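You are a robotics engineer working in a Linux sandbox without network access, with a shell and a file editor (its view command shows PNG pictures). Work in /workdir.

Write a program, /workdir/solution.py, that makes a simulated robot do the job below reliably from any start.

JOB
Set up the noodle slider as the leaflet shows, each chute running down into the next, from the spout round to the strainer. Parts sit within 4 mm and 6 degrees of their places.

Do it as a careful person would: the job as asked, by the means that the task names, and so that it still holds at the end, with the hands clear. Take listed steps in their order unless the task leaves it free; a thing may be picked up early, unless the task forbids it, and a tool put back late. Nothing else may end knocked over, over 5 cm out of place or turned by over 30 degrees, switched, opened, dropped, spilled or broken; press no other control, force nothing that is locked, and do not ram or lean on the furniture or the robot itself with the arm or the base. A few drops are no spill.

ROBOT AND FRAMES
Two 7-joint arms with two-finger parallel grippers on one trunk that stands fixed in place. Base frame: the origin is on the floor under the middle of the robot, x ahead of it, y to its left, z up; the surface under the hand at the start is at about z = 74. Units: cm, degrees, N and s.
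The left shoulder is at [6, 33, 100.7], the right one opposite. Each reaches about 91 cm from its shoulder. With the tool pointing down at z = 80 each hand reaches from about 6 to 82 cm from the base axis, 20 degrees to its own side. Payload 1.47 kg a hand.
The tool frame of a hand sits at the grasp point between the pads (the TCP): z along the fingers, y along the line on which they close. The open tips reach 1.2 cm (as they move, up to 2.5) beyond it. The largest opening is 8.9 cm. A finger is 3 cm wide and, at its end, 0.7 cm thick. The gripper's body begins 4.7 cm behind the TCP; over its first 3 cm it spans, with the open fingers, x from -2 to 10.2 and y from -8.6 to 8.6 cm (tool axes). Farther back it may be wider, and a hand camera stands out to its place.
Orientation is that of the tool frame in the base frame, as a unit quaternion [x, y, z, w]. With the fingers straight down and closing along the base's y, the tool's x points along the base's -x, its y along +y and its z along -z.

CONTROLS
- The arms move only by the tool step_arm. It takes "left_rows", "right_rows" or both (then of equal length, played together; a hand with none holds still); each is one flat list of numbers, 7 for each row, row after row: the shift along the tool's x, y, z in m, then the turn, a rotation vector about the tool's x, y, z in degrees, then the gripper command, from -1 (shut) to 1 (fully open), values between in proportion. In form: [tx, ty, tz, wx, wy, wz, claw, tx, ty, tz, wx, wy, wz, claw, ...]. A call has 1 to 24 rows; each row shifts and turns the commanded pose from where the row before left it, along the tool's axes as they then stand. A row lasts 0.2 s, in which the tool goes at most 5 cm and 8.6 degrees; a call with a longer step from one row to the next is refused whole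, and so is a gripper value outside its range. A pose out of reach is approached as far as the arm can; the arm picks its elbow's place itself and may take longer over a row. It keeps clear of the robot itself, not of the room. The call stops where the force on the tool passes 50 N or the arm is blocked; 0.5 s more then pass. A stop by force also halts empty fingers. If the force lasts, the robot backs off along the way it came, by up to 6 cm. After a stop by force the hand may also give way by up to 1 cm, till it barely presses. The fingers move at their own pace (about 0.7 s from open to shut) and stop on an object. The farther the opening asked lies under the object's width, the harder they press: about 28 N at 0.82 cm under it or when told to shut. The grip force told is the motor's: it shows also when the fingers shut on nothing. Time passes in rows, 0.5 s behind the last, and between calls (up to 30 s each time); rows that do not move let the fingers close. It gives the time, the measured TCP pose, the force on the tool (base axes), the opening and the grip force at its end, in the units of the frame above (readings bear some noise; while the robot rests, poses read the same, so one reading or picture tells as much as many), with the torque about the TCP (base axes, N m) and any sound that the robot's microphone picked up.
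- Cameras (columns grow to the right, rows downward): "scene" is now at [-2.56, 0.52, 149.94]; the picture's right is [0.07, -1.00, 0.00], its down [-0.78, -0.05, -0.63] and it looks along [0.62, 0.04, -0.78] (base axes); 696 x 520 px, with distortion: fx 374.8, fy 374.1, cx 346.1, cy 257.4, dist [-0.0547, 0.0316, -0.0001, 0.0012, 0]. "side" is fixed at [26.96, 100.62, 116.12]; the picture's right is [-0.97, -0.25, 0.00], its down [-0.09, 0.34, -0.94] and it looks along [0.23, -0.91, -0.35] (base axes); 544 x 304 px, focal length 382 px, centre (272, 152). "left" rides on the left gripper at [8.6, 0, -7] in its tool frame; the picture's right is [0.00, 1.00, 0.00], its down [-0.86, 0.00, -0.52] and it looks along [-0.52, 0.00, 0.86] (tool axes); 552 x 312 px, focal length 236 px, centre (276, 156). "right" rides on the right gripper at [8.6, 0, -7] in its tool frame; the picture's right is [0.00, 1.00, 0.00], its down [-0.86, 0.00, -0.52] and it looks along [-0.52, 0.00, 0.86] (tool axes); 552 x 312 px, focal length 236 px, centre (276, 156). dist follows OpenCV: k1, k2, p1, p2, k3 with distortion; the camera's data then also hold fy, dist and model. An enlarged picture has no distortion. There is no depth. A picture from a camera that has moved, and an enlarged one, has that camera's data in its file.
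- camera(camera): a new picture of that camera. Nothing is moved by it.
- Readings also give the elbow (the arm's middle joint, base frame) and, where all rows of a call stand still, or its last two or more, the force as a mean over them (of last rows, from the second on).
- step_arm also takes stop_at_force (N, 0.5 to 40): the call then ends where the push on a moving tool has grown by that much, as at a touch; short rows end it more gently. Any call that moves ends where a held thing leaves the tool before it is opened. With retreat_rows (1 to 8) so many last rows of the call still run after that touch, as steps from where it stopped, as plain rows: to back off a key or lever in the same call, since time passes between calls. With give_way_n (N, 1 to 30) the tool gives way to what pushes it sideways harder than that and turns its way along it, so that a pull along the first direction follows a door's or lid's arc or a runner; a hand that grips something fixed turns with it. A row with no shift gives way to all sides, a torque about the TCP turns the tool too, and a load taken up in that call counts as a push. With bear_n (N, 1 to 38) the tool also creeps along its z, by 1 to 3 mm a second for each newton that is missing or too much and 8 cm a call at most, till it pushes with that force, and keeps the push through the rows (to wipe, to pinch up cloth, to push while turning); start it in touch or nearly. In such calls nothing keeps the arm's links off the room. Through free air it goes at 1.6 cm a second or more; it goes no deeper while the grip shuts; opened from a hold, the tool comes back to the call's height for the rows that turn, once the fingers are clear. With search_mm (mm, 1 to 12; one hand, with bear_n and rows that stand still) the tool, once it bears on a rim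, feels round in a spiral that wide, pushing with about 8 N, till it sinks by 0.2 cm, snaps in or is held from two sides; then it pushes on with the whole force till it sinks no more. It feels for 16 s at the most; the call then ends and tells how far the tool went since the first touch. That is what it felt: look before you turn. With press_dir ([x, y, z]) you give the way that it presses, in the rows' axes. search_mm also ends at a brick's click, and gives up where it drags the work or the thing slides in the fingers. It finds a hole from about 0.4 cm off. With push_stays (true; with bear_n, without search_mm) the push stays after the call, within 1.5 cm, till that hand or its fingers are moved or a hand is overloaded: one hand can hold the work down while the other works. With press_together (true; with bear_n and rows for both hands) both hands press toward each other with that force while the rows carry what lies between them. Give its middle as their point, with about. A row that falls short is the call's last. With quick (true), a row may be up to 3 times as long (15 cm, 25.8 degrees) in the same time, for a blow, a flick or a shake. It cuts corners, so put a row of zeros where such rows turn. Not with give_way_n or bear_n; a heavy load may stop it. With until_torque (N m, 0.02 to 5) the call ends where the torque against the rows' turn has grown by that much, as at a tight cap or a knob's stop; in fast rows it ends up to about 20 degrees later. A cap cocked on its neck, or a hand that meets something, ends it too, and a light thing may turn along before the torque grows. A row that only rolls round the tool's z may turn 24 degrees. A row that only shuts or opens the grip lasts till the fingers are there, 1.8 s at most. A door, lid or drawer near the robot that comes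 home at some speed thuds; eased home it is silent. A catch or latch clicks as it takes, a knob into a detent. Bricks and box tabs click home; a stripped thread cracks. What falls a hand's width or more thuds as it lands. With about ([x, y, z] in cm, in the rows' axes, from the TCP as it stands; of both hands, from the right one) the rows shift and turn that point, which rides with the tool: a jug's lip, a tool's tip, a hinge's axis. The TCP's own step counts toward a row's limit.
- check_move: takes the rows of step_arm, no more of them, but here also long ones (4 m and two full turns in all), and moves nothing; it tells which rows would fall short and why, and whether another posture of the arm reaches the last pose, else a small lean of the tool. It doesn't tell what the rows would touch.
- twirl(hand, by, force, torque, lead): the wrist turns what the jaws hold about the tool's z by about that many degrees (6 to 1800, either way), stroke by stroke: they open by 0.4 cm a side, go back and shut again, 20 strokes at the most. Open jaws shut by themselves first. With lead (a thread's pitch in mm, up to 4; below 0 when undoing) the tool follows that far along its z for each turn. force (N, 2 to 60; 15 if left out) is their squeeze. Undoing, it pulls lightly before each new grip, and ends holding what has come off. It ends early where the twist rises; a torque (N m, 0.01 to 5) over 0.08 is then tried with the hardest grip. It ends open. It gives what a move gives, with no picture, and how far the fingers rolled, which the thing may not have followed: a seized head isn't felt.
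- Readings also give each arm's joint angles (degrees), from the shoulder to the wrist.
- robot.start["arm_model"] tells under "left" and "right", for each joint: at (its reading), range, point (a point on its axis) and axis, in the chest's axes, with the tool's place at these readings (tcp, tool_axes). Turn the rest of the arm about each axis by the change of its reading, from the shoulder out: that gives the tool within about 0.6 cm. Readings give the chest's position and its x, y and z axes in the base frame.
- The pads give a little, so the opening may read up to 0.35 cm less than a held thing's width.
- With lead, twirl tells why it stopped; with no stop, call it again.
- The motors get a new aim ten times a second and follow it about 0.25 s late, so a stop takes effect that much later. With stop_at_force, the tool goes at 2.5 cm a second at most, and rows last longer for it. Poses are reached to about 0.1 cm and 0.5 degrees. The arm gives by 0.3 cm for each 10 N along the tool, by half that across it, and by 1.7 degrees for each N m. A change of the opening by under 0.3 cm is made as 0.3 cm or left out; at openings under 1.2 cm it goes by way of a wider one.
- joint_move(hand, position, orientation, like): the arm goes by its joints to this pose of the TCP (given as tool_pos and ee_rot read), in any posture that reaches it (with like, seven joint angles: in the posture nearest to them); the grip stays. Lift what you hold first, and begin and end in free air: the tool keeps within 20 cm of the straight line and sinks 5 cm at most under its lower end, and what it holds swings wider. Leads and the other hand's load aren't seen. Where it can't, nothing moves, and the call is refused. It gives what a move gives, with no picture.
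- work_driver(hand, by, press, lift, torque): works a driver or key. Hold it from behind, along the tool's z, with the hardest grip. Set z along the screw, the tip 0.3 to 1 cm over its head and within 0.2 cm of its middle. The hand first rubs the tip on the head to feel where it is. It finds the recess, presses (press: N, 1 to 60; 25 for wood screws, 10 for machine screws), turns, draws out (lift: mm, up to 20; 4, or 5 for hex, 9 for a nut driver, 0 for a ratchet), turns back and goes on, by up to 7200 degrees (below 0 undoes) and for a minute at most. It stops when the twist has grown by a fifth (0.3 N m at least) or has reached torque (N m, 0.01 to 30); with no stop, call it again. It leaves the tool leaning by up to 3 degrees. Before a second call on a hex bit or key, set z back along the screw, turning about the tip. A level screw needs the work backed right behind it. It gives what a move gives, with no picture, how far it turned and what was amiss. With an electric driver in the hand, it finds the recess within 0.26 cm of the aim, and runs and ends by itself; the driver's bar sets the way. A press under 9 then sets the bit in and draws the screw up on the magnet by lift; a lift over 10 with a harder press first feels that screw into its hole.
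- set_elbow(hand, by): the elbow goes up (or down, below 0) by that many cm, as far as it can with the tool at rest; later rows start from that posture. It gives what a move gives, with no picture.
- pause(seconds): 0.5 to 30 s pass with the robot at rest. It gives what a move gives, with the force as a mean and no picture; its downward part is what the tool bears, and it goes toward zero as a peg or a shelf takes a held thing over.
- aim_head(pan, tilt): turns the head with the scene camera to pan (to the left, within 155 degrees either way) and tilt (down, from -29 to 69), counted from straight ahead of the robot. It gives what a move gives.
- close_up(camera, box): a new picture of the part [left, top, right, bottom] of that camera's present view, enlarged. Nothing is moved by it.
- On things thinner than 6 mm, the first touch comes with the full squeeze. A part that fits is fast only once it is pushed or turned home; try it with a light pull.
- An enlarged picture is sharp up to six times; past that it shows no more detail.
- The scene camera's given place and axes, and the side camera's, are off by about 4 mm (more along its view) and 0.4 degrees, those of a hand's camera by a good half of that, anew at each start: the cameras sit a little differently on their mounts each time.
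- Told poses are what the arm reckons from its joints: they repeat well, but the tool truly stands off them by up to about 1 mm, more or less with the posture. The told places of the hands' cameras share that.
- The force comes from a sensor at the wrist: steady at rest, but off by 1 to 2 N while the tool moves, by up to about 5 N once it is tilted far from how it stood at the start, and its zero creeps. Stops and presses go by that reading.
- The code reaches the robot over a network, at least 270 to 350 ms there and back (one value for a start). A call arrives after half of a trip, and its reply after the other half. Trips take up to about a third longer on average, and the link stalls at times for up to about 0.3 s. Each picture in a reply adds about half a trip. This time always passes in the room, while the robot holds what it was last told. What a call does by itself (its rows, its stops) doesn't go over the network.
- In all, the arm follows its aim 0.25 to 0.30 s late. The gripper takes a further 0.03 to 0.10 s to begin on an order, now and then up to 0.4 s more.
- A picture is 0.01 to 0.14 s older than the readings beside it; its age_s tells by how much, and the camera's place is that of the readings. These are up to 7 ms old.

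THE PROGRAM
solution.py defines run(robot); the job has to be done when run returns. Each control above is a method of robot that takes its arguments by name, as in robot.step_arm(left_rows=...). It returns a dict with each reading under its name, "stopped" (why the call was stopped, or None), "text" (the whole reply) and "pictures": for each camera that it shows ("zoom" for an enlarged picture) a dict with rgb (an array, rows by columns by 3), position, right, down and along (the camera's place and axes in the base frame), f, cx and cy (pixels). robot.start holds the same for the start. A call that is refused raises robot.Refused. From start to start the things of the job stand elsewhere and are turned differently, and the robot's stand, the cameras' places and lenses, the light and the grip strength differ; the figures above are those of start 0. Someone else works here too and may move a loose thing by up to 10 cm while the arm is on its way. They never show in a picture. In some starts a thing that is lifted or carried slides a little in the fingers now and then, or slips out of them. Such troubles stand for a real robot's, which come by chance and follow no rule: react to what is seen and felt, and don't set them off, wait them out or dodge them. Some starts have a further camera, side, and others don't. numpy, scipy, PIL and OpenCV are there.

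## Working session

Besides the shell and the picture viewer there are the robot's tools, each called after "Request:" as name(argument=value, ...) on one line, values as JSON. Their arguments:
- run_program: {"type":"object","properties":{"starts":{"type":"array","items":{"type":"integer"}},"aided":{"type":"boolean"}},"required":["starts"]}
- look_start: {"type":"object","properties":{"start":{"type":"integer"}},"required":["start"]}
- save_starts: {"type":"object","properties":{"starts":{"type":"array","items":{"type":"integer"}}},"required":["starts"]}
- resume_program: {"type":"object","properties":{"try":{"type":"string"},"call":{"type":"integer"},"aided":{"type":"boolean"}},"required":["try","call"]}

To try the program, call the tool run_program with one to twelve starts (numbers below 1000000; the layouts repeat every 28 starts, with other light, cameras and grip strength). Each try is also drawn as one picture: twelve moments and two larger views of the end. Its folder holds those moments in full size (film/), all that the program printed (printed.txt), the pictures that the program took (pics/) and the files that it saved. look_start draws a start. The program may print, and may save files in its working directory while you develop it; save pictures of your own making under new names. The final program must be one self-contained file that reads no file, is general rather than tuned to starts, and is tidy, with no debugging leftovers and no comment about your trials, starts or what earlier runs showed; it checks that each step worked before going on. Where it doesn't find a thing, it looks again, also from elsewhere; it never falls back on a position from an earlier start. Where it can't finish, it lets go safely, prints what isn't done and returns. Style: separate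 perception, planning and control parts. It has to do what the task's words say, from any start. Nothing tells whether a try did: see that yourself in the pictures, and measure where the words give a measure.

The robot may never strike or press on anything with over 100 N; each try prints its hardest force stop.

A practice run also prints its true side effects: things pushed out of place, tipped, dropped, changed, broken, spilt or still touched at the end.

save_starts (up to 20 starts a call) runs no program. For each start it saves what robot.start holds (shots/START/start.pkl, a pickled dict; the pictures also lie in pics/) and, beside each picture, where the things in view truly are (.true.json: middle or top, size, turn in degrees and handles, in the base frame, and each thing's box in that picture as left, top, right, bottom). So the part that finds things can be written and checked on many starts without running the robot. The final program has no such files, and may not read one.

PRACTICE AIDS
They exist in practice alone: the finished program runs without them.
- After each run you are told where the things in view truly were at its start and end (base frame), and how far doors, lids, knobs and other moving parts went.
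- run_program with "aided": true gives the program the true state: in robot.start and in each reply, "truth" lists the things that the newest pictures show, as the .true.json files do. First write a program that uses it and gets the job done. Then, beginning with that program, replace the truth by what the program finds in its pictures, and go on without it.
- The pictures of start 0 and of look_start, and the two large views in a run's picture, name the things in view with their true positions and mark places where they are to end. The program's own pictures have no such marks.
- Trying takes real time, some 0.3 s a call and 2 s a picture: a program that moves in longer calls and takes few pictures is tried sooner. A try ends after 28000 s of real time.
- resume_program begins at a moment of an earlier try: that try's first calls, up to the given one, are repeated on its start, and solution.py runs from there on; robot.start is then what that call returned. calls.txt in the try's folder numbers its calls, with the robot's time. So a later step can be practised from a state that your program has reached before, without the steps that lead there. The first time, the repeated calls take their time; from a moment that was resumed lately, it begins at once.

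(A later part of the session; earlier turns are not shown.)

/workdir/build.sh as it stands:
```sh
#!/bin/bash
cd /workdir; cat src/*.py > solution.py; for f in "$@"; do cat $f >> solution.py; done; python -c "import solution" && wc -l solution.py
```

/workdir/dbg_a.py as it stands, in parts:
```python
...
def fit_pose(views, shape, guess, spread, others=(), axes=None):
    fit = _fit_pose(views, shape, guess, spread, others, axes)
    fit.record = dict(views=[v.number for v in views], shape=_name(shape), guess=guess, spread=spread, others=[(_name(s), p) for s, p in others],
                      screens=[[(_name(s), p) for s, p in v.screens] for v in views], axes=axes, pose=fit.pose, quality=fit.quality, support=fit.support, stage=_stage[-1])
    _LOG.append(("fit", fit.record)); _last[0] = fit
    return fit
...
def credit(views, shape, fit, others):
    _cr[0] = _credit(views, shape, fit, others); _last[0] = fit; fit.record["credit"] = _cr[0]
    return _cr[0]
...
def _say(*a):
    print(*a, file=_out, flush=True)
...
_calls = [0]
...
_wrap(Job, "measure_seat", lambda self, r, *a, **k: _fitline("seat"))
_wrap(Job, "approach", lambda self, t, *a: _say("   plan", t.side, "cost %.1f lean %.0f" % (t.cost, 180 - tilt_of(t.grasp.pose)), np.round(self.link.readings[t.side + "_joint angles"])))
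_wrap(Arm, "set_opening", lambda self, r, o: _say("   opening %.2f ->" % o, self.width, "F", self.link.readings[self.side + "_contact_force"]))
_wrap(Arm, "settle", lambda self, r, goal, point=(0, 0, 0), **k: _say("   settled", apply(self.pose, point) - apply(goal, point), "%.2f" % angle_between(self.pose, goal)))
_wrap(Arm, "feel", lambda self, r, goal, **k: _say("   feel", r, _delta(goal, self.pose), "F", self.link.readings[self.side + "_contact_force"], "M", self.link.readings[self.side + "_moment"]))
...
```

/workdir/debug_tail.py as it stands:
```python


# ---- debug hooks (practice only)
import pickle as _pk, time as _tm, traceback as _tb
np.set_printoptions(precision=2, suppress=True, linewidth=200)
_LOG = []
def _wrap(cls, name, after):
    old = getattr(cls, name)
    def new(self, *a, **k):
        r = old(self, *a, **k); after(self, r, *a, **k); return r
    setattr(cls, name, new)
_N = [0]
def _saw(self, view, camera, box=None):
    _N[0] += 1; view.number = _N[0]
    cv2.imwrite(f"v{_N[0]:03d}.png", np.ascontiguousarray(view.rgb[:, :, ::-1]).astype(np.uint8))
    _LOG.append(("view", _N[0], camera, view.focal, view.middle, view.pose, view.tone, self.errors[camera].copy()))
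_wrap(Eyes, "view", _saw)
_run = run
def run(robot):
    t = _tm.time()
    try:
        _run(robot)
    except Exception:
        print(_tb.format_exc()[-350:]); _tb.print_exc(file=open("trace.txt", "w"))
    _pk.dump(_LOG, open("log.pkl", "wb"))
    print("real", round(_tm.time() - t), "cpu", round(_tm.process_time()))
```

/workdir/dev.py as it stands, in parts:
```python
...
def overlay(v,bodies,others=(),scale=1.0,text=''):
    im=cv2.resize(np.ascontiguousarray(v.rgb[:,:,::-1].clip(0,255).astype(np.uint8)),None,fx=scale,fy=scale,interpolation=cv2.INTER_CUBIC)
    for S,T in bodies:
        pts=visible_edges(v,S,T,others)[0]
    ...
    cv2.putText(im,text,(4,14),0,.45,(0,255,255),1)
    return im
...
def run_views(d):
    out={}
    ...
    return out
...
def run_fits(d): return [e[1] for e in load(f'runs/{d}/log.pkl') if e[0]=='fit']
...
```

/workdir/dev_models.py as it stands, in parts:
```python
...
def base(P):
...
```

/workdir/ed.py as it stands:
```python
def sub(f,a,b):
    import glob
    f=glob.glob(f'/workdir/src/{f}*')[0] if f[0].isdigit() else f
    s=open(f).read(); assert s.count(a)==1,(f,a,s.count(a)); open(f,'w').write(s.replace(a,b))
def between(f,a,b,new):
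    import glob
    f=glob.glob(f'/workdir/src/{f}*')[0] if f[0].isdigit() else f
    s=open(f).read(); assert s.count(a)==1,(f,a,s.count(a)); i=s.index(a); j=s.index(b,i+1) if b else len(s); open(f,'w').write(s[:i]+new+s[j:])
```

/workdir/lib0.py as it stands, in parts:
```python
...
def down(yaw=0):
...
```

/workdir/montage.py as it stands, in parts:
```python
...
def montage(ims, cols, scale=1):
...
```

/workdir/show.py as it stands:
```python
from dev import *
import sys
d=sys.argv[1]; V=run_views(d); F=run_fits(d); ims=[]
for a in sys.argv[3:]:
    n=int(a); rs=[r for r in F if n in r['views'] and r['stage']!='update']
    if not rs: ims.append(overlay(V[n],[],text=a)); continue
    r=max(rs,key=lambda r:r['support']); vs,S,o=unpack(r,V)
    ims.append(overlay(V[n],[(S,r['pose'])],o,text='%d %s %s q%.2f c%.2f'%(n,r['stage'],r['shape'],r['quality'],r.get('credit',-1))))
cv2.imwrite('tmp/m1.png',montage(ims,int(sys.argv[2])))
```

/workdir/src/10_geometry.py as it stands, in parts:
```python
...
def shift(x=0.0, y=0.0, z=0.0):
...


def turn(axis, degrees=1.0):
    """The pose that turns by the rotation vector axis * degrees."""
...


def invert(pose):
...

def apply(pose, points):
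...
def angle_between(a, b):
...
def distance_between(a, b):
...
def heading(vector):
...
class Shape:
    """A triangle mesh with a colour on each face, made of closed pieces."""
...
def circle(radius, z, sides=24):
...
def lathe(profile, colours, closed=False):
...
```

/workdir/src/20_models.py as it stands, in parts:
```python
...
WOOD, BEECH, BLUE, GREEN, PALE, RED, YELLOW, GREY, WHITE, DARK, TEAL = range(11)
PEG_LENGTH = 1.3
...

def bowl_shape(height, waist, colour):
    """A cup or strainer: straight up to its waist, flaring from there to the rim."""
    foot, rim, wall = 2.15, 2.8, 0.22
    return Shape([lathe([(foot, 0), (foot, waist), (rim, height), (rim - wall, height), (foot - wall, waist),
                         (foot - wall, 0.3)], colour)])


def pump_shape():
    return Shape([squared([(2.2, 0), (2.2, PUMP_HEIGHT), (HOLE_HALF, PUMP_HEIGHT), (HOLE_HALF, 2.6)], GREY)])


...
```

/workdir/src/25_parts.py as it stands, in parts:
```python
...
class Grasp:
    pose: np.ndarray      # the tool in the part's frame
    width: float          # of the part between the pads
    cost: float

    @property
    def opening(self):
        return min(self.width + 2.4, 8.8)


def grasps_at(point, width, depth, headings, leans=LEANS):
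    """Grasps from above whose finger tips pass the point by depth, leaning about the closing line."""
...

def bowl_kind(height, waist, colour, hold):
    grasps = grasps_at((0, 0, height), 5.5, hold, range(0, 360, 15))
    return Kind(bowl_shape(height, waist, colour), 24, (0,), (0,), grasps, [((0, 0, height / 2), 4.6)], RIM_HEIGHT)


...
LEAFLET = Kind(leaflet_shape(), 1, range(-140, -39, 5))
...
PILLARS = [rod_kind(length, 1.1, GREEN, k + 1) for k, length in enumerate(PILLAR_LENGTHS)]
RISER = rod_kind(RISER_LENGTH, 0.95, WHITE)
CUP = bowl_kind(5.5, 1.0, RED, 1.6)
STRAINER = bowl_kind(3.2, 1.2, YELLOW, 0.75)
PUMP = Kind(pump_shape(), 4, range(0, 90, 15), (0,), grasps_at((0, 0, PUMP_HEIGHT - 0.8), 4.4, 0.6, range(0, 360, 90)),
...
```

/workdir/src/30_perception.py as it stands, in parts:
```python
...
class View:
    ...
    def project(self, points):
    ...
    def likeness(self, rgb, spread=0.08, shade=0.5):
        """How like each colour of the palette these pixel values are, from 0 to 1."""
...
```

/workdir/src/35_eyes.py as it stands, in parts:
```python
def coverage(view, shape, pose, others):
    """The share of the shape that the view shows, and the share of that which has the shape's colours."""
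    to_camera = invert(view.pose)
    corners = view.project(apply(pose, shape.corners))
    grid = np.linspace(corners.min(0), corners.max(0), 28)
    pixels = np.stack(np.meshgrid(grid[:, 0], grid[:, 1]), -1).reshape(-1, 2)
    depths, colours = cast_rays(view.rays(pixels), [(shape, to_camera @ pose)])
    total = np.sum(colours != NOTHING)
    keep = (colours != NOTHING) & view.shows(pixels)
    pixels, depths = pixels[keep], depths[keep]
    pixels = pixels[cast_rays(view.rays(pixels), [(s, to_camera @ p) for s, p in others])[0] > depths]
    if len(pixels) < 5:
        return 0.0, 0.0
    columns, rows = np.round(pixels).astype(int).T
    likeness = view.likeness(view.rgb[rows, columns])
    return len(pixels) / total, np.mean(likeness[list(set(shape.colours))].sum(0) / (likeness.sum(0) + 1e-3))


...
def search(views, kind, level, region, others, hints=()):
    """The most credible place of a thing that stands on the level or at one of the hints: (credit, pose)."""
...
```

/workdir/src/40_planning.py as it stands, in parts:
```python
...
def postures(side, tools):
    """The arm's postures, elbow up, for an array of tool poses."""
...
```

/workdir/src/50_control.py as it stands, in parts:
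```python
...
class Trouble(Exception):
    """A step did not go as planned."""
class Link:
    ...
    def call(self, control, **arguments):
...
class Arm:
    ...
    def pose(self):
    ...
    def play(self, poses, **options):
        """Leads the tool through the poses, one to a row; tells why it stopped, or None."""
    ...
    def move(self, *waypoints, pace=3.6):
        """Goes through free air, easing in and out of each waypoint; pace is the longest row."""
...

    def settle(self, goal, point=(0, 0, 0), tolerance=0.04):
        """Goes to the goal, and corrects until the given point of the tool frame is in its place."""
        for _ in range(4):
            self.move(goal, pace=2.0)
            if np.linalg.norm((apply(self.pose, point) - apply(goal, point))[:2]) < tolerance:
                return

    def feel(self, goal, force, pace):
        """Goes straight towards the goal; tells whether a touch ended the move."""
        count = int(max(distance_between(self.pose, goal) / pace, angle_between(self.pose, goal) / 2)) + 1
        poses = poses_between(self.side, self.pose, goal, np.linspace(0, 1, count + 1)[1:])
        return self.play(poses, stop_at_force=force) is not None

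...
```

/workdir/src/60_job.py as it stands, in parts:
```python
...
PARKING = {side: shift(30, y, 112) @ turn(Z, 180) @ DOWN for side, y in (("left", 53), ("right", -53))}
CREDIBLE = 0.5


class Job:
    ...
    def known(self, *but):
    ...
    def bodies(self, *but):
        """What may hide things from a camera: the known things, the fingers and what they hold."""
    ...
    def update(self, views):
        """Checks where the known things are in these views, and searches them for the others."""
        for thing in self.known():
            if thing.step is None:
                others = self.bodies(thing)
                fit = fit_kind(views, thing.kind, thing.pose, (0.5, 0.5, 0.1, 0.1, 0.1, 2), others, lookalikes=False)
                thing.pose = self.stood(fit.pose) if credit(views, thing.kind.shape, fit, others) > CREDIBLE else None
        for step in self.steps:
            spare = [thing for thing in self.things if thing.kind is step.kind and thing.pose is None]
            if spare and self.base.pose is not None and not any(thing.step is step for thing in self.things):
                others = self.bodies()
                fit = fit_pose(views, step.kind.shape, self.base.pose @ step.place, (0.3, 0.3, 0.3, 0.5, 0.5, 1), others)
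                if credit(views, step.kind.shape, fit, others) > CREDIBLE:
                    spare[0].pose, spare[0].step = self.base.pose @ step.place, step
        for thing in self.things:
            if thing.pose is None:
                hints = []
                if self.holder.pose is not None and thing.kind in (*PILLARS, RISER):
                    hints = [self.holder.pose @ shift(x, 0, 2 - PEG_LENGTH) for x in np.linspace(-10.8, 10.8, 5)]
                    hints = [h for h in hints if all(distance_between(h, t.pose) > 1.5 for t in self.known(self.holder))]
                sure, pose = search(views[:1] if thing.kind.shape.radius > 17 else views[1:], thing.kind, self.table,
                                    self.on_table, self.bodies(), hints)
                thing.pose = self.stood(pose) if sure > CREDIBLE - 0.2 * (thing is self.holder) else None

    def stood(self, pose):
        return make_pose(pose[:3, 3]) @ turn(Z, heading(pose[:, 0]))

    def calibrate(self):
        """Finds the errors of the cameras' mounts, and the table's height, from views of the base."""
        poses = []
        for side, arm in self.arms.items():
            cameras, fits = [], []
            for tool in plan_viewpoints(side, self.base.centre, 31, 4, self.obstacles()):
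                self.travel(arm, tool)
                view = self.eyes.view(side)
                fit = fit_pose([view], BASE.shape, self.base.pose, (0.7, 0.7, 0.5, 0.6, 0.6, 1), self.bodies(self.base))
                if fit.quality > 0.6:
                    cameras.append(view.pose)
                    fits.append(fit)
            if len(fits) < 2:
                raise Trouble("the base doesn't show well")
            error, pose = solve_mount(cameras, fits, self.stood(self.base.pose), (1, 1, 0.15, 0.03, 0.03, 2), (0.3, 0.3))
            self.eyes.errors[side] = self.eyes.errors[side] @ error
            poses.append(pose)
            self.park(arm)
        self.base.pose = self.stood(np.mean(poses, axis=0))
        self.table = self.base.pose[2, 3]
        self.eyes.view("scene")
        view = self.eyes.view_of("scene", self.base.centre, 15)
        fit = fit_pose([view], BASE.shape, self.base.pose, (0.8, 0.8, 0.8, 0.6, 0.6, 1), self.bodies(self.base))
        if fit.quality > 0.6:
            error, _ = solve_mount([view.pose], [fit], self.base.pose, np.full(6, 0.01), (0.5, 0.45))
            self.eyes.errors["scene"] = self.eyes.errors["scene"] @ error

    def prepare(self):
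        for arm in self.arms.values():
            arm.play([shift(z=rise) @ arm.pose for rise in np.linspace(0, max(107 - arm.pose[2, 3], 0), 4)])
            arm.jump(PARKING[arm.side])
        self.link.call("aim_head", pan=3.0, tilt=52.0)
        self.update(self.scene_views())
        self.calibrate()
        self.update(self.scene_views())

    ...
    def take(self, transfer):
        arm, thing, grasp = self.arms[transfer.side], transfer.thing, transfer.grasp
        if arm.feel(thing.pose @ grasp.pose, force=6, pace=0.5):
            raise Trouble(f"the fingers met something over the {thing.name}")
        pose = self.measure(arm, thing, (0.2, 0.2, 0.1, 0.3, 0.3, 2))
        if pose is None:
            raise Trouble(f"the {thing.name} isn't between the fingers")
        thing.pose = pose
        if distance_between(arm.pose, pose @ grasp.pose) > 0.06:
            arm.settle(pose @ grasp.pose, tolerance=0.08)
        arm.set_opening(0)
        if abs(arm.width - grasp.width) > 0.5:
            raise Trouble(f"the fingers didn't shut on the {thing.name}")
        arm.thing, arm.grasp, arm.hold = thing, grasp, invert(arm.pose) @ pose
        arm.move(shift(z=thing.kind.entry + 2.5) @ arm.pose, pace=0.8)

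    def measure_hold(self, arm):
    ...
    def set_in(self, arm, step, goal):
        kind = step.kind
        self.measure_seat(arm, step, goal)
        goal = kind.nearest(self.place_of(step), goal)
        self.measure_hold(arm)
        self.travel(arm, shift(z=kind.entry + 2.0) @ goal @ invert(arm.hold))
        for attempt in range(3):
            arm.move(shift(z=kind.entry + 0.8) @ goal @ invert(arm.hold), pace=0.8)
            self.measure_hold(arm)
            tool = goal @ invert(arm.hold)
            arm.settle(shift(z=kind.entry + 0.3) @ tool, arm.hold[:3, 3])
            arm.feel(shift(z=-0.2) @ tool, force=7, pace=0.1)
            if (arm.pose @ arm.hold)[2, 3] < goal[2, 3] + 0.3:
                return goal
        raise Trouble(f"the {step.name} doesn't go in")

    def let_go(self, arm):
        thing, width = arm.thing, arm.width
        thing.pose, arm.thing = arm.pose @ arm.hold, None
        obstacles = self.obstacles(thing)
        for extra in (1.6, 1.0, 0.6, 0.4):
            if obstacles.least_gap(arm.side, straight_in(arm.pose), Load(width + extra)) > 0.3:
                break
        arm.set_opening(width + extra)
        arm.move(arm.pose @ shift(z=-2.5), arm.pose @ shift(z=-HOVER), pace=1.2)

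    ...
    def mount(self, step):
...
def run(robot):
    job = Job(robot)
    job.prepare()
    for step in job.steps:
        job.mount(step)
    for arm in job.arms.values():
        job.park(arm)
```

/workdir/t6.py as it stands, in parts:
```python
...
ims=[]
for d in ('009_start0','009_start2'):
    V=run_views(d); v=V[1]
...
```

```bash
cd /workdir && python - <<'EOF'
from ed import *
between('20','def bowl_shape','def pump_shape','''def bowl_shape(height, colour):
    """A cup or strainer: straight up to its waist, flaring from there to the rim, which is eased inside."""
    foot, waist, rim, wall = 2.24, 0.8, 2.8, 0.31
    eased = [(rim - wall + r, height - z) for r, z in ((0.02, 0), (0.005, 0.008), (-0.005, 0.024))]
    return Shape([lathe([(foot, 0), (foot, waist), (rim, height), *eased, (foot - wall, waist), (foot - wall, 0.33)], colour)])


''')
sub('25','def bowl_kind(height, waist, colour, hold)','def bowl_kind(height, colour, hold)')
sub('25','bowl_shape(height, waist, colour)','bowl_shape(height, colour)')
sub('25','bowl_kind(5.5, 1.0, RED, 1.6)','bowl_kind(5.42, RED, 1.6)')
sub('25','bowl_kind(3.2, 1.2, YELLOW, 0.75)','bowl_kind(3.02, YELLOW, 0.75)')
between('50','    def settle(','    def feel(','''    def slide(self, offset, pace, **options):
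        """Shifts the tool without turning it, then rests so that the force reads true."""
        count = int(np.linalg.norm(offset) / pace) + 1
        shares = [*np.linspace(0, 1, count + 1)[1:], 1, 1]
        return self.play([shift(*share * np.asarray(offset)) @ self.pose for share in shares], **options)

    def lower_onto(self, point, target):
        """Lowers a point of the tool frame onto the target. The arm rounds steps under a millimetre,
        so each correction goes together with a step up or down."""
        for rise in (0.3, 0) * 3:
            self.slide(target + rise * Z - apply(self.pose, point), pace=0.4)
            if rise == 0 and np.linalg.norm((target - apply(self.pose, point))[:2]) < 0.035:
                return

''')
sub('50','''    @property
    def load(self):''','''    @property
    def force(self):
        return np.array(self.link.readings[f"{self.side}_contact_force"], float)

    @property
    def load(self):''')
sub('60','''        if distance_between(arm.pose, pose @ grasp.pose) > 0.06:
            arm.settle(pose @ grasp.pose, tolerance=0.08)
''','''        if distance_between(arm.pose, pose @ grasp.pose) > 0.08:
            arm.move(pose @ grasp.pose)
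''')
between('60','        for attempt in range(3):','    def let_go','''        arm.move(shift(z=kind.entry + 1.0) @ goal @ invert(arm.hold), pace=0.8)
        for offsets in POKES:
            self.measure_hold(arm)
            if angle_between(arm.pose @ arm.hold, goal) > 0.7:
                arm.move(shift(z=kind.entry + 1.0) @ goal @ invert(arm.hold), pace=0.8)
            for offset in offsets:
                if self.poke(arm, goal[:3, 3] + offset, kind.entry):
                    return
            arm.slide(0.7 * Z, pace=0.4)
        raise Trouble(f"the {step.name} doesn't go in")

    def poke(self, arm, target, entry):
        """Tries whether the held part's foot goes in at the target, and pushes it home if so."""
        foot = arm.hold[:3, 3]
        arm.lower_onto(foot, target + (entry + 0.25) * Z)
        unloaded = arm.force
        for level, most in ((entry - 0.35, 6.0), (-0.2, 25.0)):
            arm.slide((target[2] + level - apply(arm.pose, foot)[2]) * Z, pace=0.15, stop_at_force=most + 8)
            height = apply(arm.pose, foot)[2] - target[2]
            print("poke", round(level, 2), apply(arm.pose, foot) - target, arm.force - unloaded, arm.link.readings[arm.side + "_moment"], file=_out)
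            if height < 0.25:
                return True
            if arm.force[2] - unloaded[2] > most or height > level + 0.3:
                break
        arm.slide((entry + 0.7 - height) * Z, pace=0.4)
        return False

''')
sub('60','CREDIBLE = 0.5\n','''CREDIBLE = 0.5
POKES = [[0 * X], [0 * X, *circle(0.09, 0, 6)], [*circle(0.19, 0, 10)]]
''')
sub('dbg_a.py','''_wrap(Arm, "settle", lambda self, r, goal, point=(0, 0, 0), **k: _say("   settled", apply(self.pose, point) - apply(goal, point), "%.2f" % angle_between(self.pose, goal)))''','''_wrap(Arm, "lower_onto", lambda self, r, point, goal: _say("   lowered", apply(self.pose, point) - goal, "call", _calls[0], self.link.readings[self.side + "_moment"]))''')
EOF
./build.sh debug_tail.py dbg_a.py
```

```text
1531 solution.py
```

Request:
run_program(starts=[0])

```text
start 0: the program ran to its end; ended at 211 s after 104 calls; force stops 0; side effects: none; picture: runs/013_start0/film.png
truly, at the start (base frame, cm): shortest pillar middle [55.2, 44.8, 76.8], turned -165.0 degrees; noodle chute middle [34.5, -12.0, 76.4], turned 83.0 degrees; short pillar middle [64.3, 37.5, 79.7], turned -98.0 degrees; noodle chute middle [40.3, -30.0, 76.4], turned -123.0 degrees; tall pillar middle [62.2, 21.5, 82.0], turned -98.0 degrees; noodle chute middle [52.7, -25.5, 76.4], turned 93.0 degrees; tallest pillar middle [63.6, 32.2, 84.2], turned -98.0 degrees; noodle chute middle [68.7, -17.2, 76.4], turned -95.0 degrees; water pump middle [41.1, 25.1, 76.0], turned -110.0 degrees; noodle strainer middle [52.9, 52.9, 75.6], turned -105.0 degrees; dipping cup middle [52.3, 25.0, 76.8], turned 96.0 degrees; riser pipe middle [65.0, 42.9, 85.0], turned -98.0 degrees; water spout middle [36.3, 35.9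, 76.1], turned -113.0 degrees; slider base middle [50.3, 0.0, 76.6], turned -90.0 degrees; pillar holder middle [63.6, 32.2, 75.0], turned -98.0 degrees
truly, at the end (base frame, cm): shortest pillar middle [55.2, 44.8, 76.8], turned -165.0 degrees; noodle chute middle [34.5, -12.0, 76.4], turned 83.0 degrees; short pillar middle [64.3, 37.5, 79.7], turned -98.0 degrees; noodle chute middle [40.3, -30.0, 76.4], turned -123.0 degrees; tall pillar middle [62.2, 21.5, 82.0], turned -98.0 degrees; noodle chute middle [52.7, -25.5, 76.4], turned 93.0 degrees; tallest pillar middle [63.6, 32.2, 84.2], turned -98.0 degrees; noodle chute middle [68.7, -17.2, 76.4], turned -95.0 degrees; water pump middle [41.1, 25.1, 76.0], turned -110.0 degrees; noodle strainer middle [44.0, 3.1, 77.6], turned -108.0 degrees; dipping cup middle [56.1, 10.6, 78.8], turned 94.0 degrees; riser pipe middle [65.0, 42.9, 85.0], turned -98.0 degrees; water spout middle [36.3, 35.9, 76.1], turned -113.0 degrees; pillar holder middle [63.6, 32.2, 75.0], turned -98.0 degrees; slider base middle [50.3, 0.0, 76.6], turned -90.0 degrees
k); return r
  File "solution.py", line 1431, in mount
    transfer = self.approach(thing, step)
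  File "solution.py", line 1458, in new
    r = old(self, *a, **k); after(self, r, *a, **k); return r
  File "solution.py", line 1328, in approach
    raise Trouble(f"the {thing.name} isn't where it was")
<run_path>.Trouble: the pump isn't where it was

real 244 cpu 21
```

```bash
cd /workdir && tail -n +4 runs/013_start0/detail.txt | cut -c1-200; ls runs/013_start0/v0*.png | tail -1; python show.py 013_start0 3 26 27 28 29 30 31 32 33 34
```

```text
== dipping cup call 41 t 98.2
   measure v [19] q 0.81 s 0.27 c 0.81 d[-0.11 -0.06  0.08] r[-0.1 -0.   0.7]
   plan left cost 0.0 lean 0 [ 65.  13. -57. 125.  14.  48. -90.]
   feel False d[-0.06  0.04 -0.02] r[-0.1 -0.2 -0.2] F [0.1, -0.3, 0.1] M [0.04, 0.01, 0.0]
   measure v [20] q 0.72 s 0.27 c 0.72 d[ 0.03  0.   -0.05] r[ 0.2 -0.3 -0.9]
   opening 0.00 -> 5.41 F [0.0, 0.0, -0.2]
   seat v [21, 22] q 0.78 s 0.38 c -1.00 d[-0.03 -0.04 -0.02] r[ 0.1  0.1 -0. ]
   hold v [23] q 0.59 s 0.18 c 0.59 d[ 0.02 -0.02  0.05] r[-0.  -0.   0.4]
   hold v [24] q 0.54 s 0.18 c 0.54 d[-0.03 -0.05  0.02] r[-0.3  0.3 -0. ]
   lowered [-0.    0.03 -0.03] call 59 [0.02, -0.04, 0.0]
poke 0.4 [0.01 0.04 0.38] [ 0.2 -0.1 -0.2] [0.02, 0.0, 0.0]
poke -0.2 [-0.02 -0.21  0.28] [-4.  -0.6  7.8] [0.07, 0.12, 0.01]
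   hold v [25] q 0.52 s 0.17 c 0.52 d[-0.    0.02  0.01] r[0.2 0.  0.2]
   lowered [-0.02 -0.01 -0.01] call 70 [0.01, 0.0, 0.0]
poke 0.4 [-0.01 -0.04  0.38] [-0.1  0.1  0.2] [-0.02, 0.0, 0.0]
poke -0.2 [ 0.03 -0.01  0.09] [-2.   0.2  4.3] [-0.03, -0.01, 0.0]
   opening 7.01 -> 7.04 F [-0.2, -0.1, 0.0]
   measure v [26] q 0.70 s 0.21 c 0.70 d[ 0.02  0.12 -0.02] r[ 0.3 -0.   0.1]
   MISS 0.13 cm 0.5 deg
== strainer call 75 t 157.8
   measure v [27] q 0.98 s 0.50 c 0.98 d[-0.07 -0.11  0.04] r[0.3 0.4 0.8]
   plan left cost 2.3 lean 0 [ 31.  28. -59. 115.  30.  53. -87.]
   feel False d[-0.11  0.03  0.  ] r[ 0.1 -0.3  0.2] F [-0.1, 0.1, -0.2] M [-0.01, -0.01, 0.0]
   measure v [28] q 0.99 s 0.46 c 0.99 d[-0.01 -0.01 -0.07] r[-0.1 -0.1 -0.4]
   opening 0.00 -> 5.52 F [0.0, -0.1, -0.1]
   seat v [29, 30] q 0.68 s 0.27 c -1.00 d[-0.01  0.01 -0.04] r[-0.  -0.1 -0.1]
   hold v [31] q 0.86 s 0.41 c 0.86 d[ 0.02  0.03 -0.04] r[ 0.2  0.1 -0. ]
   hold v [32] q 0.47 s 0.22 c 0.47 d[ 0.03 -0.02  0.03] r[-0.1 -0.2  0.8]
   lowered [-0.02 -0.01  0.02] call 97 [-0.01, -0.04, 0.01]
poke 0.4 [ 0.   -0.05  0.41] [ 0.1  0.  -0.1] [0.0, -0.03, 0.0]
poke -0.2 [-0.02 -0.04  0.06] [-1.8  1.4  4.5] [0.0, 0.05, 0.01]
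   opening 5.92 -> 5.91 F [-0.5, 0.0, -0.9]
   measure v [33] q 0.59 s 0.16 c 0.59 d[0.04 0.04 0.12] r[ 0.2  0.2 -1.1]
   MISS 0.18 cm 0.1 deg
== pump call 102 t 206.4
   measure v [34] q 0.91 s 0.34 c 0.24 d[-0.12 -0.05 -0.14] r[-0.  -0.2 -0.1]
   !! mount the pump isn't where it was
runs/013_start0/v034.png
```

View /workdir/tmp/m1.png

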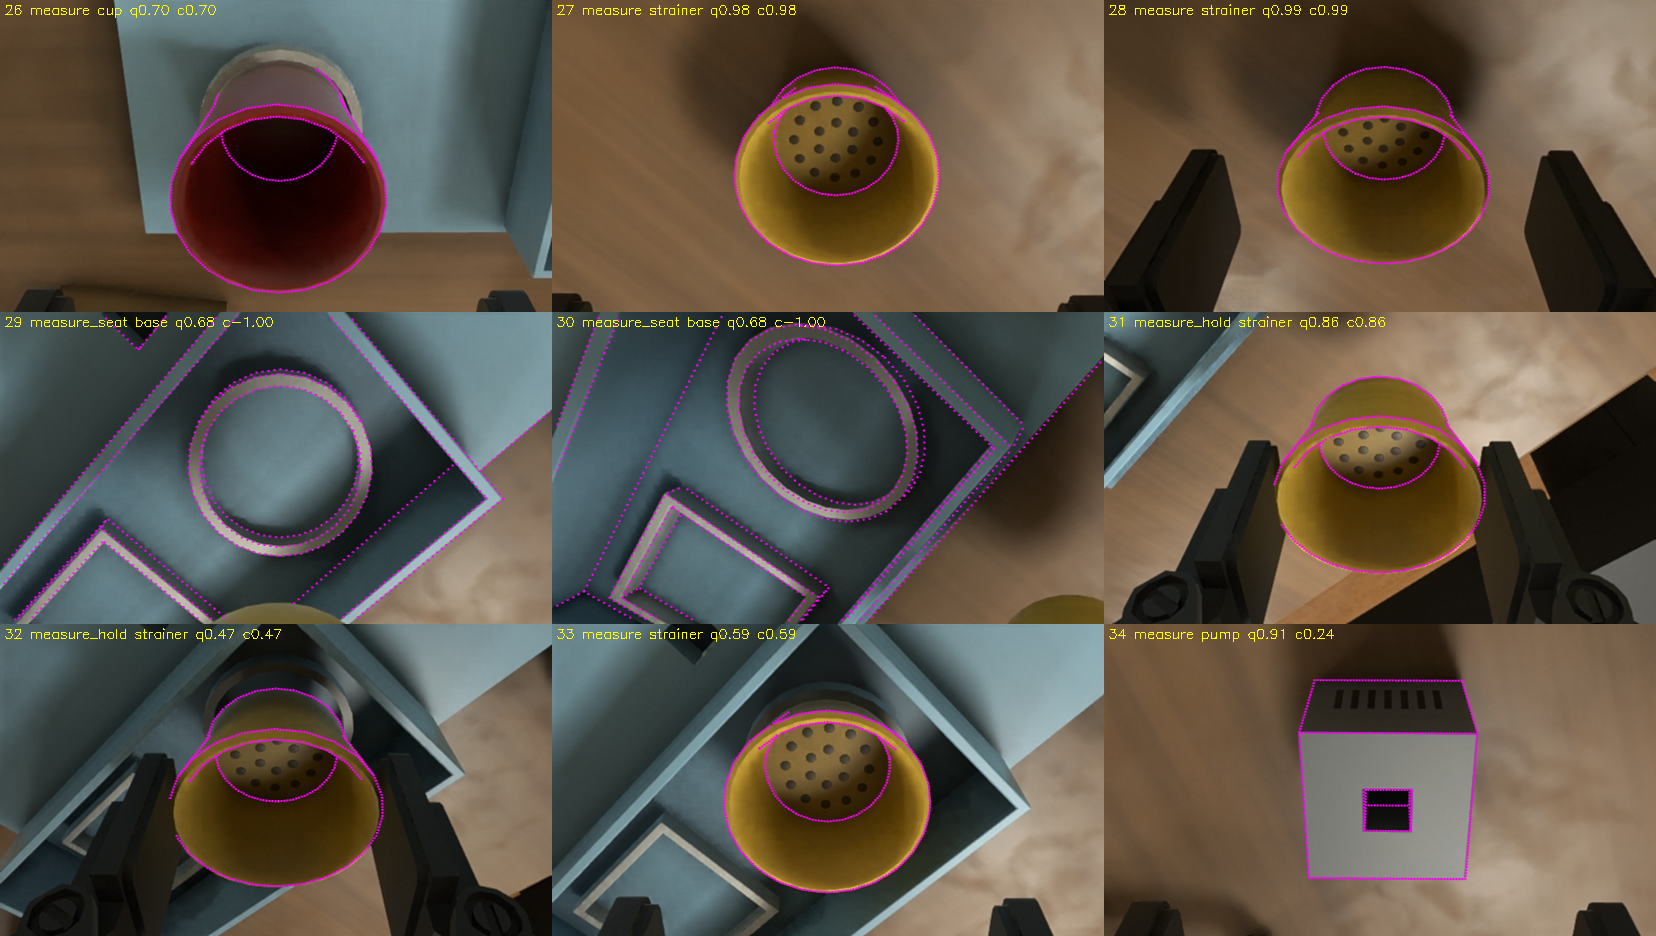

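```bash
cd /workdir && python - <<'EOF'
from ed import *
sub('35','''    return len(pixels) / total, np.mean(likeness[list(set(shape.colours))].sum(0) / (likeness.sum(0) + 1e-3))''','''    own = set(shape.colours) | ({WHITE, GREY, DARK} if {WHITE, GREY} & set(shape.colours) else set())
    return len(pixels) / total, np.mean(likeness[list(own)].sum(0) / (likeness.sum(0) + 1e-3))''')
sub('60','''    for step in job.steps:
        job.mount(step)''','''    for step in job.steps:
        if not any(thing.step is step for thing in job.things):
            job.mount(step)''')
sub('dbg_a.py','''np.round(self.link.readings[t.side + "_joint angles"])))''','''_posture(self.arms[t.side])))
def _posture(arm):
    p = postures(arm.side, arm.pose)
    return "J %s model J7 %.0f elbow off %.0f" % (np.round(arm.link.readings[arm.side + "_joint angles"]).astype(int), p.joints[0, 6], np.linalg.norm(p.links[0, 0] - arm.link.readings[arm.side + "_elbow"]))
_wrap(Job, "let_go", lambda self, r, arm: _say("   left at", _posture(arm)))''')
EOF
./build.sh debug_tail.py dbg_a.py
```

```text
1537 solution.py
```

Request:
resume_program(try="013_start0", call=102)

```text
start 0: the program ran to its end; ended at 207 s after 0 calls; force stops 0; side effects: none; picture: runs/014_start0/film.png
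truly, at the start (base frame, cm): shortest pillar middle [55.2, 44.8, 76.8], turned -165.0 degrees; noodle chute middle [34.5, -12.0, 76.4], turned 83.0 degrees; short pillar middle [64.3, 37.5, 79.7], turned -98.0 degrees; noodle chute middle [40.3, -30.0, 76.4], turned -123.0 degrees; tall pillar middle [62.2, 21.5, 82.0], turned -98.0 degrees; noodle chute middle [52.7, -25.5, 76.4], turned 93.0 degrees; tallest pillar middle [63.6, 32.2, 84.2], turned -98.0 degrees; noodle chute middle [68.7, -17.2, 76.4], turned -95.0 degrees; water pump middle [41.1, 25.1, 76.0], turned -110.0 degrees; noodle strainer middle [52.9, 52.9, 75.6], turned -105.0 degrees; dipping cup middle [52.3, 25.0, 76.8], turned 96.0 degrees; riser pipe middle [65.0, 42.9, 85.0], turned -98.0 degrees; water spout middle [36.3, 35.9, 76.1], turned -113.0 degrees; slider base middle [50.3, 0.0, 76.6], turned -90.0 degrees; pillar holder middle [63.6, 32.2, 75.0], turned -98.0 degrees
truly, at the end (base frame, cm): shortest pillar middle [55.2, 44.8, 76.8], turned -165.0 degrees; noodle chute middle [34.5, -12.0, 76.4], turned 83.0 degrees; short pillar middle [64.3, 37.5, 79.7], turned -98.0 degrees; noodle chute middle [40.3, -30.0, 76.4], turned -123.0 degrees; tall pillar middle [62.2, 21.5, 82.0], turned -98.0 degrees; noodle chute middle [52.7, -25.5, 76.4], turned 93.0 degrees; tallest pillar middle [63.6, 32.2, 84.2], turned -98.0 degrees; noodle chute middle [68.7, -17.2, 76.4], turned -95.0 degrees; water pump middle [41.1, 25.1, 76.0], turned -110.0 degrees; noodle strainer middle [44.0, 3.1, 77.6], turned -108.0 degrees; dipping cup middle [56.1, 10.6, 78.8], turned 94.0 degrees; riser pipe middle [65.0, 42.9, 85.0], turned -98.0 degrees; water spout middle [36.3, 35.9, 76.1], turned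 -113.0 degrees; slider base middle [50.3, 0.0, 76.6], turned -90.0 degrees; pillar holder middle [63.6, 32.2, 75.0], turned -98.0 degrees; slider leaflet middle [84.7, -6.5, 87.3], turned -95.0 degrees
    ~~~~^^^^^^^
  File "solution.py", line 1444, in run
    job = Job(robot)
  File "solution.py", line 1165, in __init__
    self.eyes = Eyes(self.link)
                ~~~~^^^^^^^^^^^
  File "solution.py", line 773, in __init__
    picture = link.robot.start["pictures"][camera]
              ~~~~~~~~~~~~~~~~~~~~~~~~~~~~^^^^^^^^
KeyError: 'scene'

real 0 cpu 1
```

```bash
cd /workdir && python - <<'EOF'
from ed import *
sub('35','''link.robot.start["pictures"][camera]''','''link.robot.start["pictures"].get(camera) or link.call("camera", camera=camera)["pictures"][camera]''')
EOF
./build.sh debug_tail.py dbg_a.py; wc -l src/*.py
```

```text
1537 solution.py
   15 src/00_head.py
  161 src/10_geometry.py
  127 src/20_models.py
  110 src/25_parts.py
  274 src/30_perception.py
  115 src/35_eyes.py
  238 src/40_planning.py
  111 src/50_control.py
  299 src/60_job.py
 1450 total
```

Request:
resume_program(try="013_start0", call=102)

```text
start 0: the program ran to its end; ended at 209 s after 4 calls; force stops 0; side effects: none; picture: runs/015_start0/film.png
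truly, at the start (base frame, cm): shortest pillar middle [55.2, 44.8, 76.8], turned -165.0 degrees; noodle chute middle [34.5, -12.0, 76.4], turned 83.0 degrees; short pillar middle [64.3, 37.5, 79.7], turned -98.0 degrees; noodle chute middle [40.3, -30.0, 76.4], turned -123.0 degrees; tall pillar middle [62.2, 21.5, 82.0], turned -98.0 degrees; noodle chute middle [52.7, -25.5, 76.4], turned 93.0 degrees; tallest pillar middle [63.6, 32.2, 84.2], turned -98.0 degrees; noodle chute middle [68.7, -17.2, 76.4], turned -95.0 degrees; water pump middle [41.1, 25.1, 76.0], turned -110.0 degrees; noodle strainer middle [52.9, 52.9, 75.6], turned -105.0 degrees; dipping cup middle [52.3, 25.0, 76.8], turned 96.0 degrees; riser pipe middle [65.0, 42.9, 85.0], turned -98.0 degrees; water spout middle [36.3, 35.9, 76.1], turned -113.0 degrees; slider base middle [50.3, 0.0, 76.6], turned -90.0 degrees; pillar holder middle [63.6, 32.2, 75.0], turned -98.0 degrees
truly, at the end (base frame, cm): shortest pillar middle [55.2, 44.8, 76.8], turned -165.0 degrees; noodle chute middle [34.5, -12.0, 76.4], turned 83.0 degrees; short pillar middle [64.3, 37.5, 79.7], turned -98.0 degrees; noodle chute middle [40.3, -30.0, 76.4], turned -123.0 degrees; tall pillar middle [62.2, 21.5, 82.0], turned -98.0 degrees; noodle chute middle [52.7, -25.5, 76.4], turned 93.0 degrees; tallest pillar middle [63.6, 32.2, 84.2], turned -98.0 degrees; noodle chute middle [68.7, -17.2, 76.4], turned -95.0 degrees; water pump middle [41.1, 25.1, 76.0], turned -110.0 degrees; noodle strainer middle [44.0, 3.1, 77.6], turned -108.0 degrees; dipping cup middle [56.1, 10.6, 78.8], turned 94.0 degrees; riser pipe middle [65.0, 42.9, 85.0], turned -98.0 degrees; water spout middle [36.3, 35.9, 76.1], turned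 -113.0 degrees; slider base middle [50.3, 0.0, 76.6], turned -90.0 degrees; pillar holder middle [63.6, 32.2, 75.0], turned -98.0 degrees; slider leaflet middle [84.7, -6.5, 87.3], turned -95.0 degrees
^^^^^^^^^^^^^^^^^^^^^^^^^^^^^^^^^^^^^^^^^^^^^^
  File "solution.py", line 1460, in new
    r = old(self, *a, **k); after(self, r, *a, **k); return r
  File "solution.py", line 1062, in call
    raise Trouble(f"{control} was refused: {refusal}") from refusal
<run_path>.Trouble: step_arm was refused: row 2 steps farther than a row can; nothing moved

real 3 cpu 0
```

```bash
cd /workdir && python - <<'EOF'
from ed import *
sub('60','''arm.play([shift(z=rise) @ arm.pose for rise in np.linspace(0, max(107 - arm.pose[2, 3], 0), 4)])''','''arm.slide(max(107 - arm.pose[2, 3], 0) * Z, pace=3)''')
EOF
./build.sh debug_tail.py dbg_a.py
```

```text
1537 solution.py
```

Request:
resume_program(try="013_start0", call=102)

```text
start 0: the program ran to its end; ended at 315 s after 46 calls; force stops 0; side effects: none; picture: runs/016_start0/film.png
truly, at the start (base frame, cm): shortest pillar middle [55.2, 44.8, 76.8], turned -165.0 degrees; noodle chute middle [34.5, -12.0, 76.4], turned 83.0 degrees; short pillar middle [64.3, 37.5, 79.7], turned -98.0 degrees; noodle chute middle [40.3, -30.0, 76.4], turned -123.0 degrees; tall pillar middle [62.2, 21.5, 82.0], turned -98.0 degrees; noodle chute middle [52.7, -25.5, 76.4], turned 93.0 degrees; tallest pillar middle [63.6, 32.2, 84.2], turned -98.0 degrees; noodle chute middle [68.7, -17.2, 76.4], turned -95.0 degrees; water pump middle [41.1, 25.1, 76.0], turned -110.0 degrees; noodle strainer middle [52.9, 52.9, 75.6], turned -105.0 degrees; dipping cup middle [52.3, 25.0, 76.8], turned 96.0 degrees; riser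 pipe middle [65.0, 42.9, 85.0], turned -98.0 degrees; water spout middle [36.3, 35.9, 76.1], turned -113.0 degrees; slider base middle [50.3, 0.0, 76.6], turned -90.0 degrees; pillar holder middle [63.6, 32.2, 75.0], turned -98.0 degrees
truly, at the end (base frame, cm): shortest pillar middle [55.2, 44.8, 76.8], turned -165.0 degrees; noodle chute middle [34.5, -12.0, 76.4], turned 83.0 degrees; short pillar middle [64.3, 37.5, 79.7], turned -98.0 degrees; noodle chute middle [40.3, -30.0, 76.4], turned -123.0 degrees; tall pillar middle [62.2, 21.5, 82.0], turned -98.0 degrees; noodle chute middle [52.7, -25.5, 76.4], turned 93.0 degrees; tallest pillar middle [63.6, 32.2, 84.2], turned -98.0 degrees; noodle chute middle [68.7, -17.2, 76.4], turned -95.0 degrees; water pump middle [41.1, 25.1, 76.0], turned -110.0 degrees; noodle strainer middle [44.0, 3.1, 77.6], turned -108.0 degrees; dipping cup middle [56.1, 10.6, 78.8], turned 94.0 degrees; riser pipe middle [65.0, 42.9, 85.0], turned -98.0 degrees; water spout middle [36.3, 35.9, 76.1], turned -113.0 degrees; slider base middle [50.3, 0.0, 76.6], turned -90.0 degrees; pillar holder middle [63.6, 32.2, 75.0], turned -98.0 degrees; slider leaflet middle [84.7, -6.5, 87.3], turned -95.0 degrees
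urn r
  File "solution.py", line 1432, in mount
    transfer = self.approach(thing, step)
  File "solution.py", line 1460, in new
    r = old(self, *a, **k); after(self, r, *a, **k); return r
  File "solution.py", line 1329, in approach
    raise Trouble(f"the {thing.name} isn't where it was")
<run_path>.Trouble: the dipping cup isn't where it was

real 107 cpu 17
```

```bash
cd /workdir && tail -n +3 runs/016_start0/detail.txt | cut -c1-170
```

```text
[('base', (50.4, 0.0, 76.6, -90)), ('carton', (83.7, -55.1, 78.7, 88)), ('leaflet', (81.9, -6.4, 87.0, -96)), ('pillar ho', (63.7, 32.2, 75.0, 82)), ('chute', (52.6, -25.
== dipping cup call 43 t 302.6
   measure v [19] q 0.09 s 0.02 c 0.07 d[-0.09  0.11 -0.  ] r[ 0.   0.  -2.1]
   !! mount the dipping cup isn't where it was
```

```bash
cd /workdir && sed -n '1p;3p' runs/016_start0/detail.txt; python - <<'EOF'
from dev import *
F=run_fits('016_start0')
for r in F:
    if r['shape'] in('cup','strainer') : print(r['shape'],r['views'],r['pose'][:3,3],'q %.2f s %.2f c %.2f'%(r['quality'],r['support'],r.get('credit',-1)))
EOF
python montage.py tmp/m1.png 2 0.9 runs/016_start0/v01[57].png
```

```text
[('base', (50.3, 0.3, 76.6, -90)), ('carton', (83.7, -54.5, 78.7, 88)), ('leaflet', (80.8, -6.0, 87.1, -94)), ('pillar ho', (63.6, 32.6, 75.0, 82)), ('chute', (52.6, -25.2, 76.5, 93)), ('chute', (40.4, -29.7, 76.5, -122)), ('chute', (34.4, -12.0, 76.5, 83)), ('chute', None), ('riser pip', (65.0, 43.3, 85.1, 82)), ('tallest p', (63.7, 32.6, 84.3, 82)), ('tall pill', (62.2, 21.8, 82.0, 84)), ('spout', (36.3, 36.4, 75.9, -113)), ('short pil', (64.4, 38.0, 79.7, 83)), ('dipping c', (57.7, 11.3, 76.8, 3)), ('pump', (41.1, 25.4, 76.0, 71)), ('strainer', None), ('shortest ', (55.2, 45.3, 76.8, 20))]
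[('base', (50.4, 0.0, 76.6, -90)), ('carton', (83.7, -55.1, 78.7, 88)), ('leaflet', (81.9, -6.4, 87.0, -96)), ('pillar ho', (63.7, 32.2, 75.0, 82)), ('chute', (52.6, -25.4, 76.5, 93)), ('chute', (40.4, -29.9, 76.5, -123)), ('chute', (34.4, -12.2, 76.5, 83)), ('chute', (68.6, -17.1, 76.5, -95)), ('riser pip', (65.1, 42.9, 85.1, 83)), ('tallest p', (63.8, 32.3, 84.2, 82)), ('tall pill', (62.3, 21.5, 82.0, 84)), ('spout', (36.5, 36.1, 75.8, -113)), ('short pil', (64.5, 37.6, 79.7, 82)), ('dipping c', (57.7, 11.0, 76.8, 3)), ('pump', (41.3, 25.1, 75.9, 70)), ('strainer', (44.0, 3.2, 77.5, -90)), ('shortest ', (55.3, 44.9, 76.8, 19))]
cup [2, 3, 4] [57.67 11.25 74.07] q 0.78 s 0.32 c 0.78
cup [15, 16, 17, 18] [57.72 10.95 74.12] q 0.76 s 0.32 c 0.76
strainer [15, 16, 17, 18] [43.94  3.15 76.17] q 0.94 s 0.36 c 0.94
cup [19] [57.62 11.07 74.12] q 0.09 s 0.02 c 0.07
```

View /workdir/tmp/m1.png

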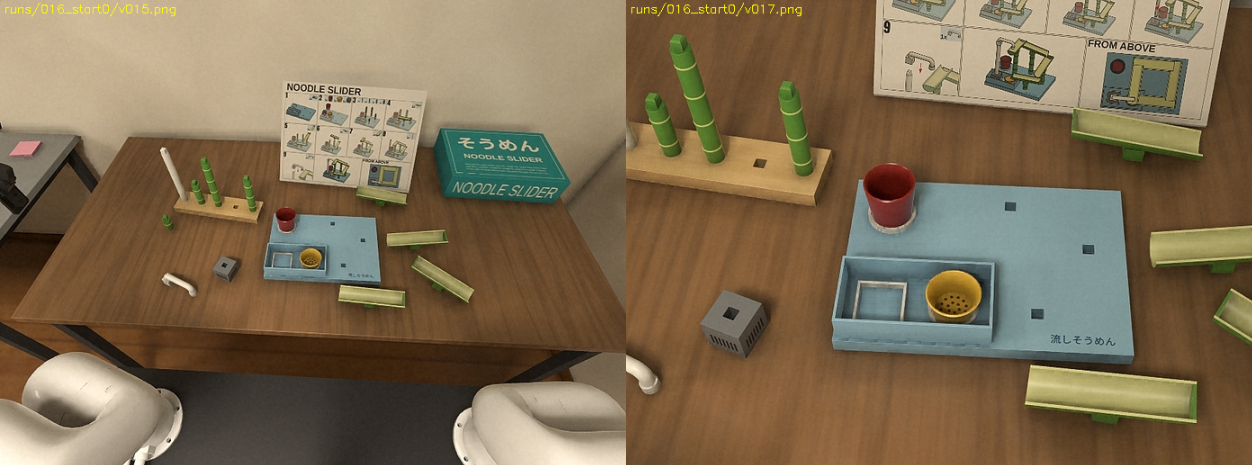

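```bash
cd /workdir && python - <<'EOF'
from ed import *
between('60',"        for step in self.steps:\n            spare","    def stood",'''        self.look_for(self.things[:4], views)
        for step in self.steps:
            spare = [thing for thing in self.things if thing.kind is step.kind and thing.pose is None]
            if spare and self.base.pose is not None and not any(thing.step is step for thing in self.things):
                others = self.bodies()
                fit = fit_pose(views, step.kind.shape, self.base.pose @ step.place, (0.3, 0.3, 0.3, 0.5, 0.5, 1), others)
                if credit(views, step.kind.shape, fit, others) > CREDIBLE:
                    spare[0].pose, spare[0].step = self.base.pose @ step.place, step
        self.look_for(self.things[4:], views)

    def look_for(self, things, views):
        for thing in things:
            if thing.pose is None:
                hints = []
                if self.holder.pose is not None and thing.kind in (*PILLARS, RISER):
                    hints = [self.holder.pose @ shift(x, 0, 2 - PEG_LENGTH) for x in np.linspace(-10.8, 10.8, 5)]
                    hints = [h for h in hints if all(distance_between(h, t.pose) > 1.5 for t in self.known(self.holder))]
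                sure, pose = search(views[:1] if thing.kind.shape.radius > 17 else views[1:], thing.kind, self.table,
                                    self.on_table, self.bodies(), hints)
                thing.pose = self.stood(pose) if sure > CREDIBLE - 0.2 * (thing is self.holder) else None

''')
sub('60','''        self.table = self.base.pose[2, 3]
''','''        self.table = self.base.pose[2, 3]
        for thing in self.things:
            if thing.step:
                thing.pose = self.base.pose @ thing.step.place
''')
from dev import *
ims=[]
for d,n,c,yaw in(('016_start0',15,(84.7,-6.5),-95),('009_start2',15,(78.8,2.3),-101)):
    v=run_views(d)[n]; T=shift(*c,74)@turn(Z,yaw)@shift(0,-9.65)
    f=fit_pose([v],LEAFLET.shape,T,(.5,.5,.1,.1,.1,2)); print(f.quality,f.support,apply(f.pose,LEAFLET.shape.centre),heading(f.pose[:,0]))
    u=v.project(apply(T,LEAFLET.shape.centre)).astype(int)
    ims.append(overlay(v,[(LEAFLET.shape,T)],scale=3)[3*(u[1]-75):3*(u[1]+85),3*(u[0]-105):3*(u[0]+105)])
cv2.imwrite('tmp/m1.png',montage(ims,2))
EOF
./build.sh debug_tail.py dbg_a.py
```

```text
0.6549602966432035 0.37055634544471877 [84.97 -6.99 87.26] -95.8234887255038
0.6647792777232661 0.45316608122275925 [79.05  2.14 87.27] -100.70535451584692
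1544 solution.py
```

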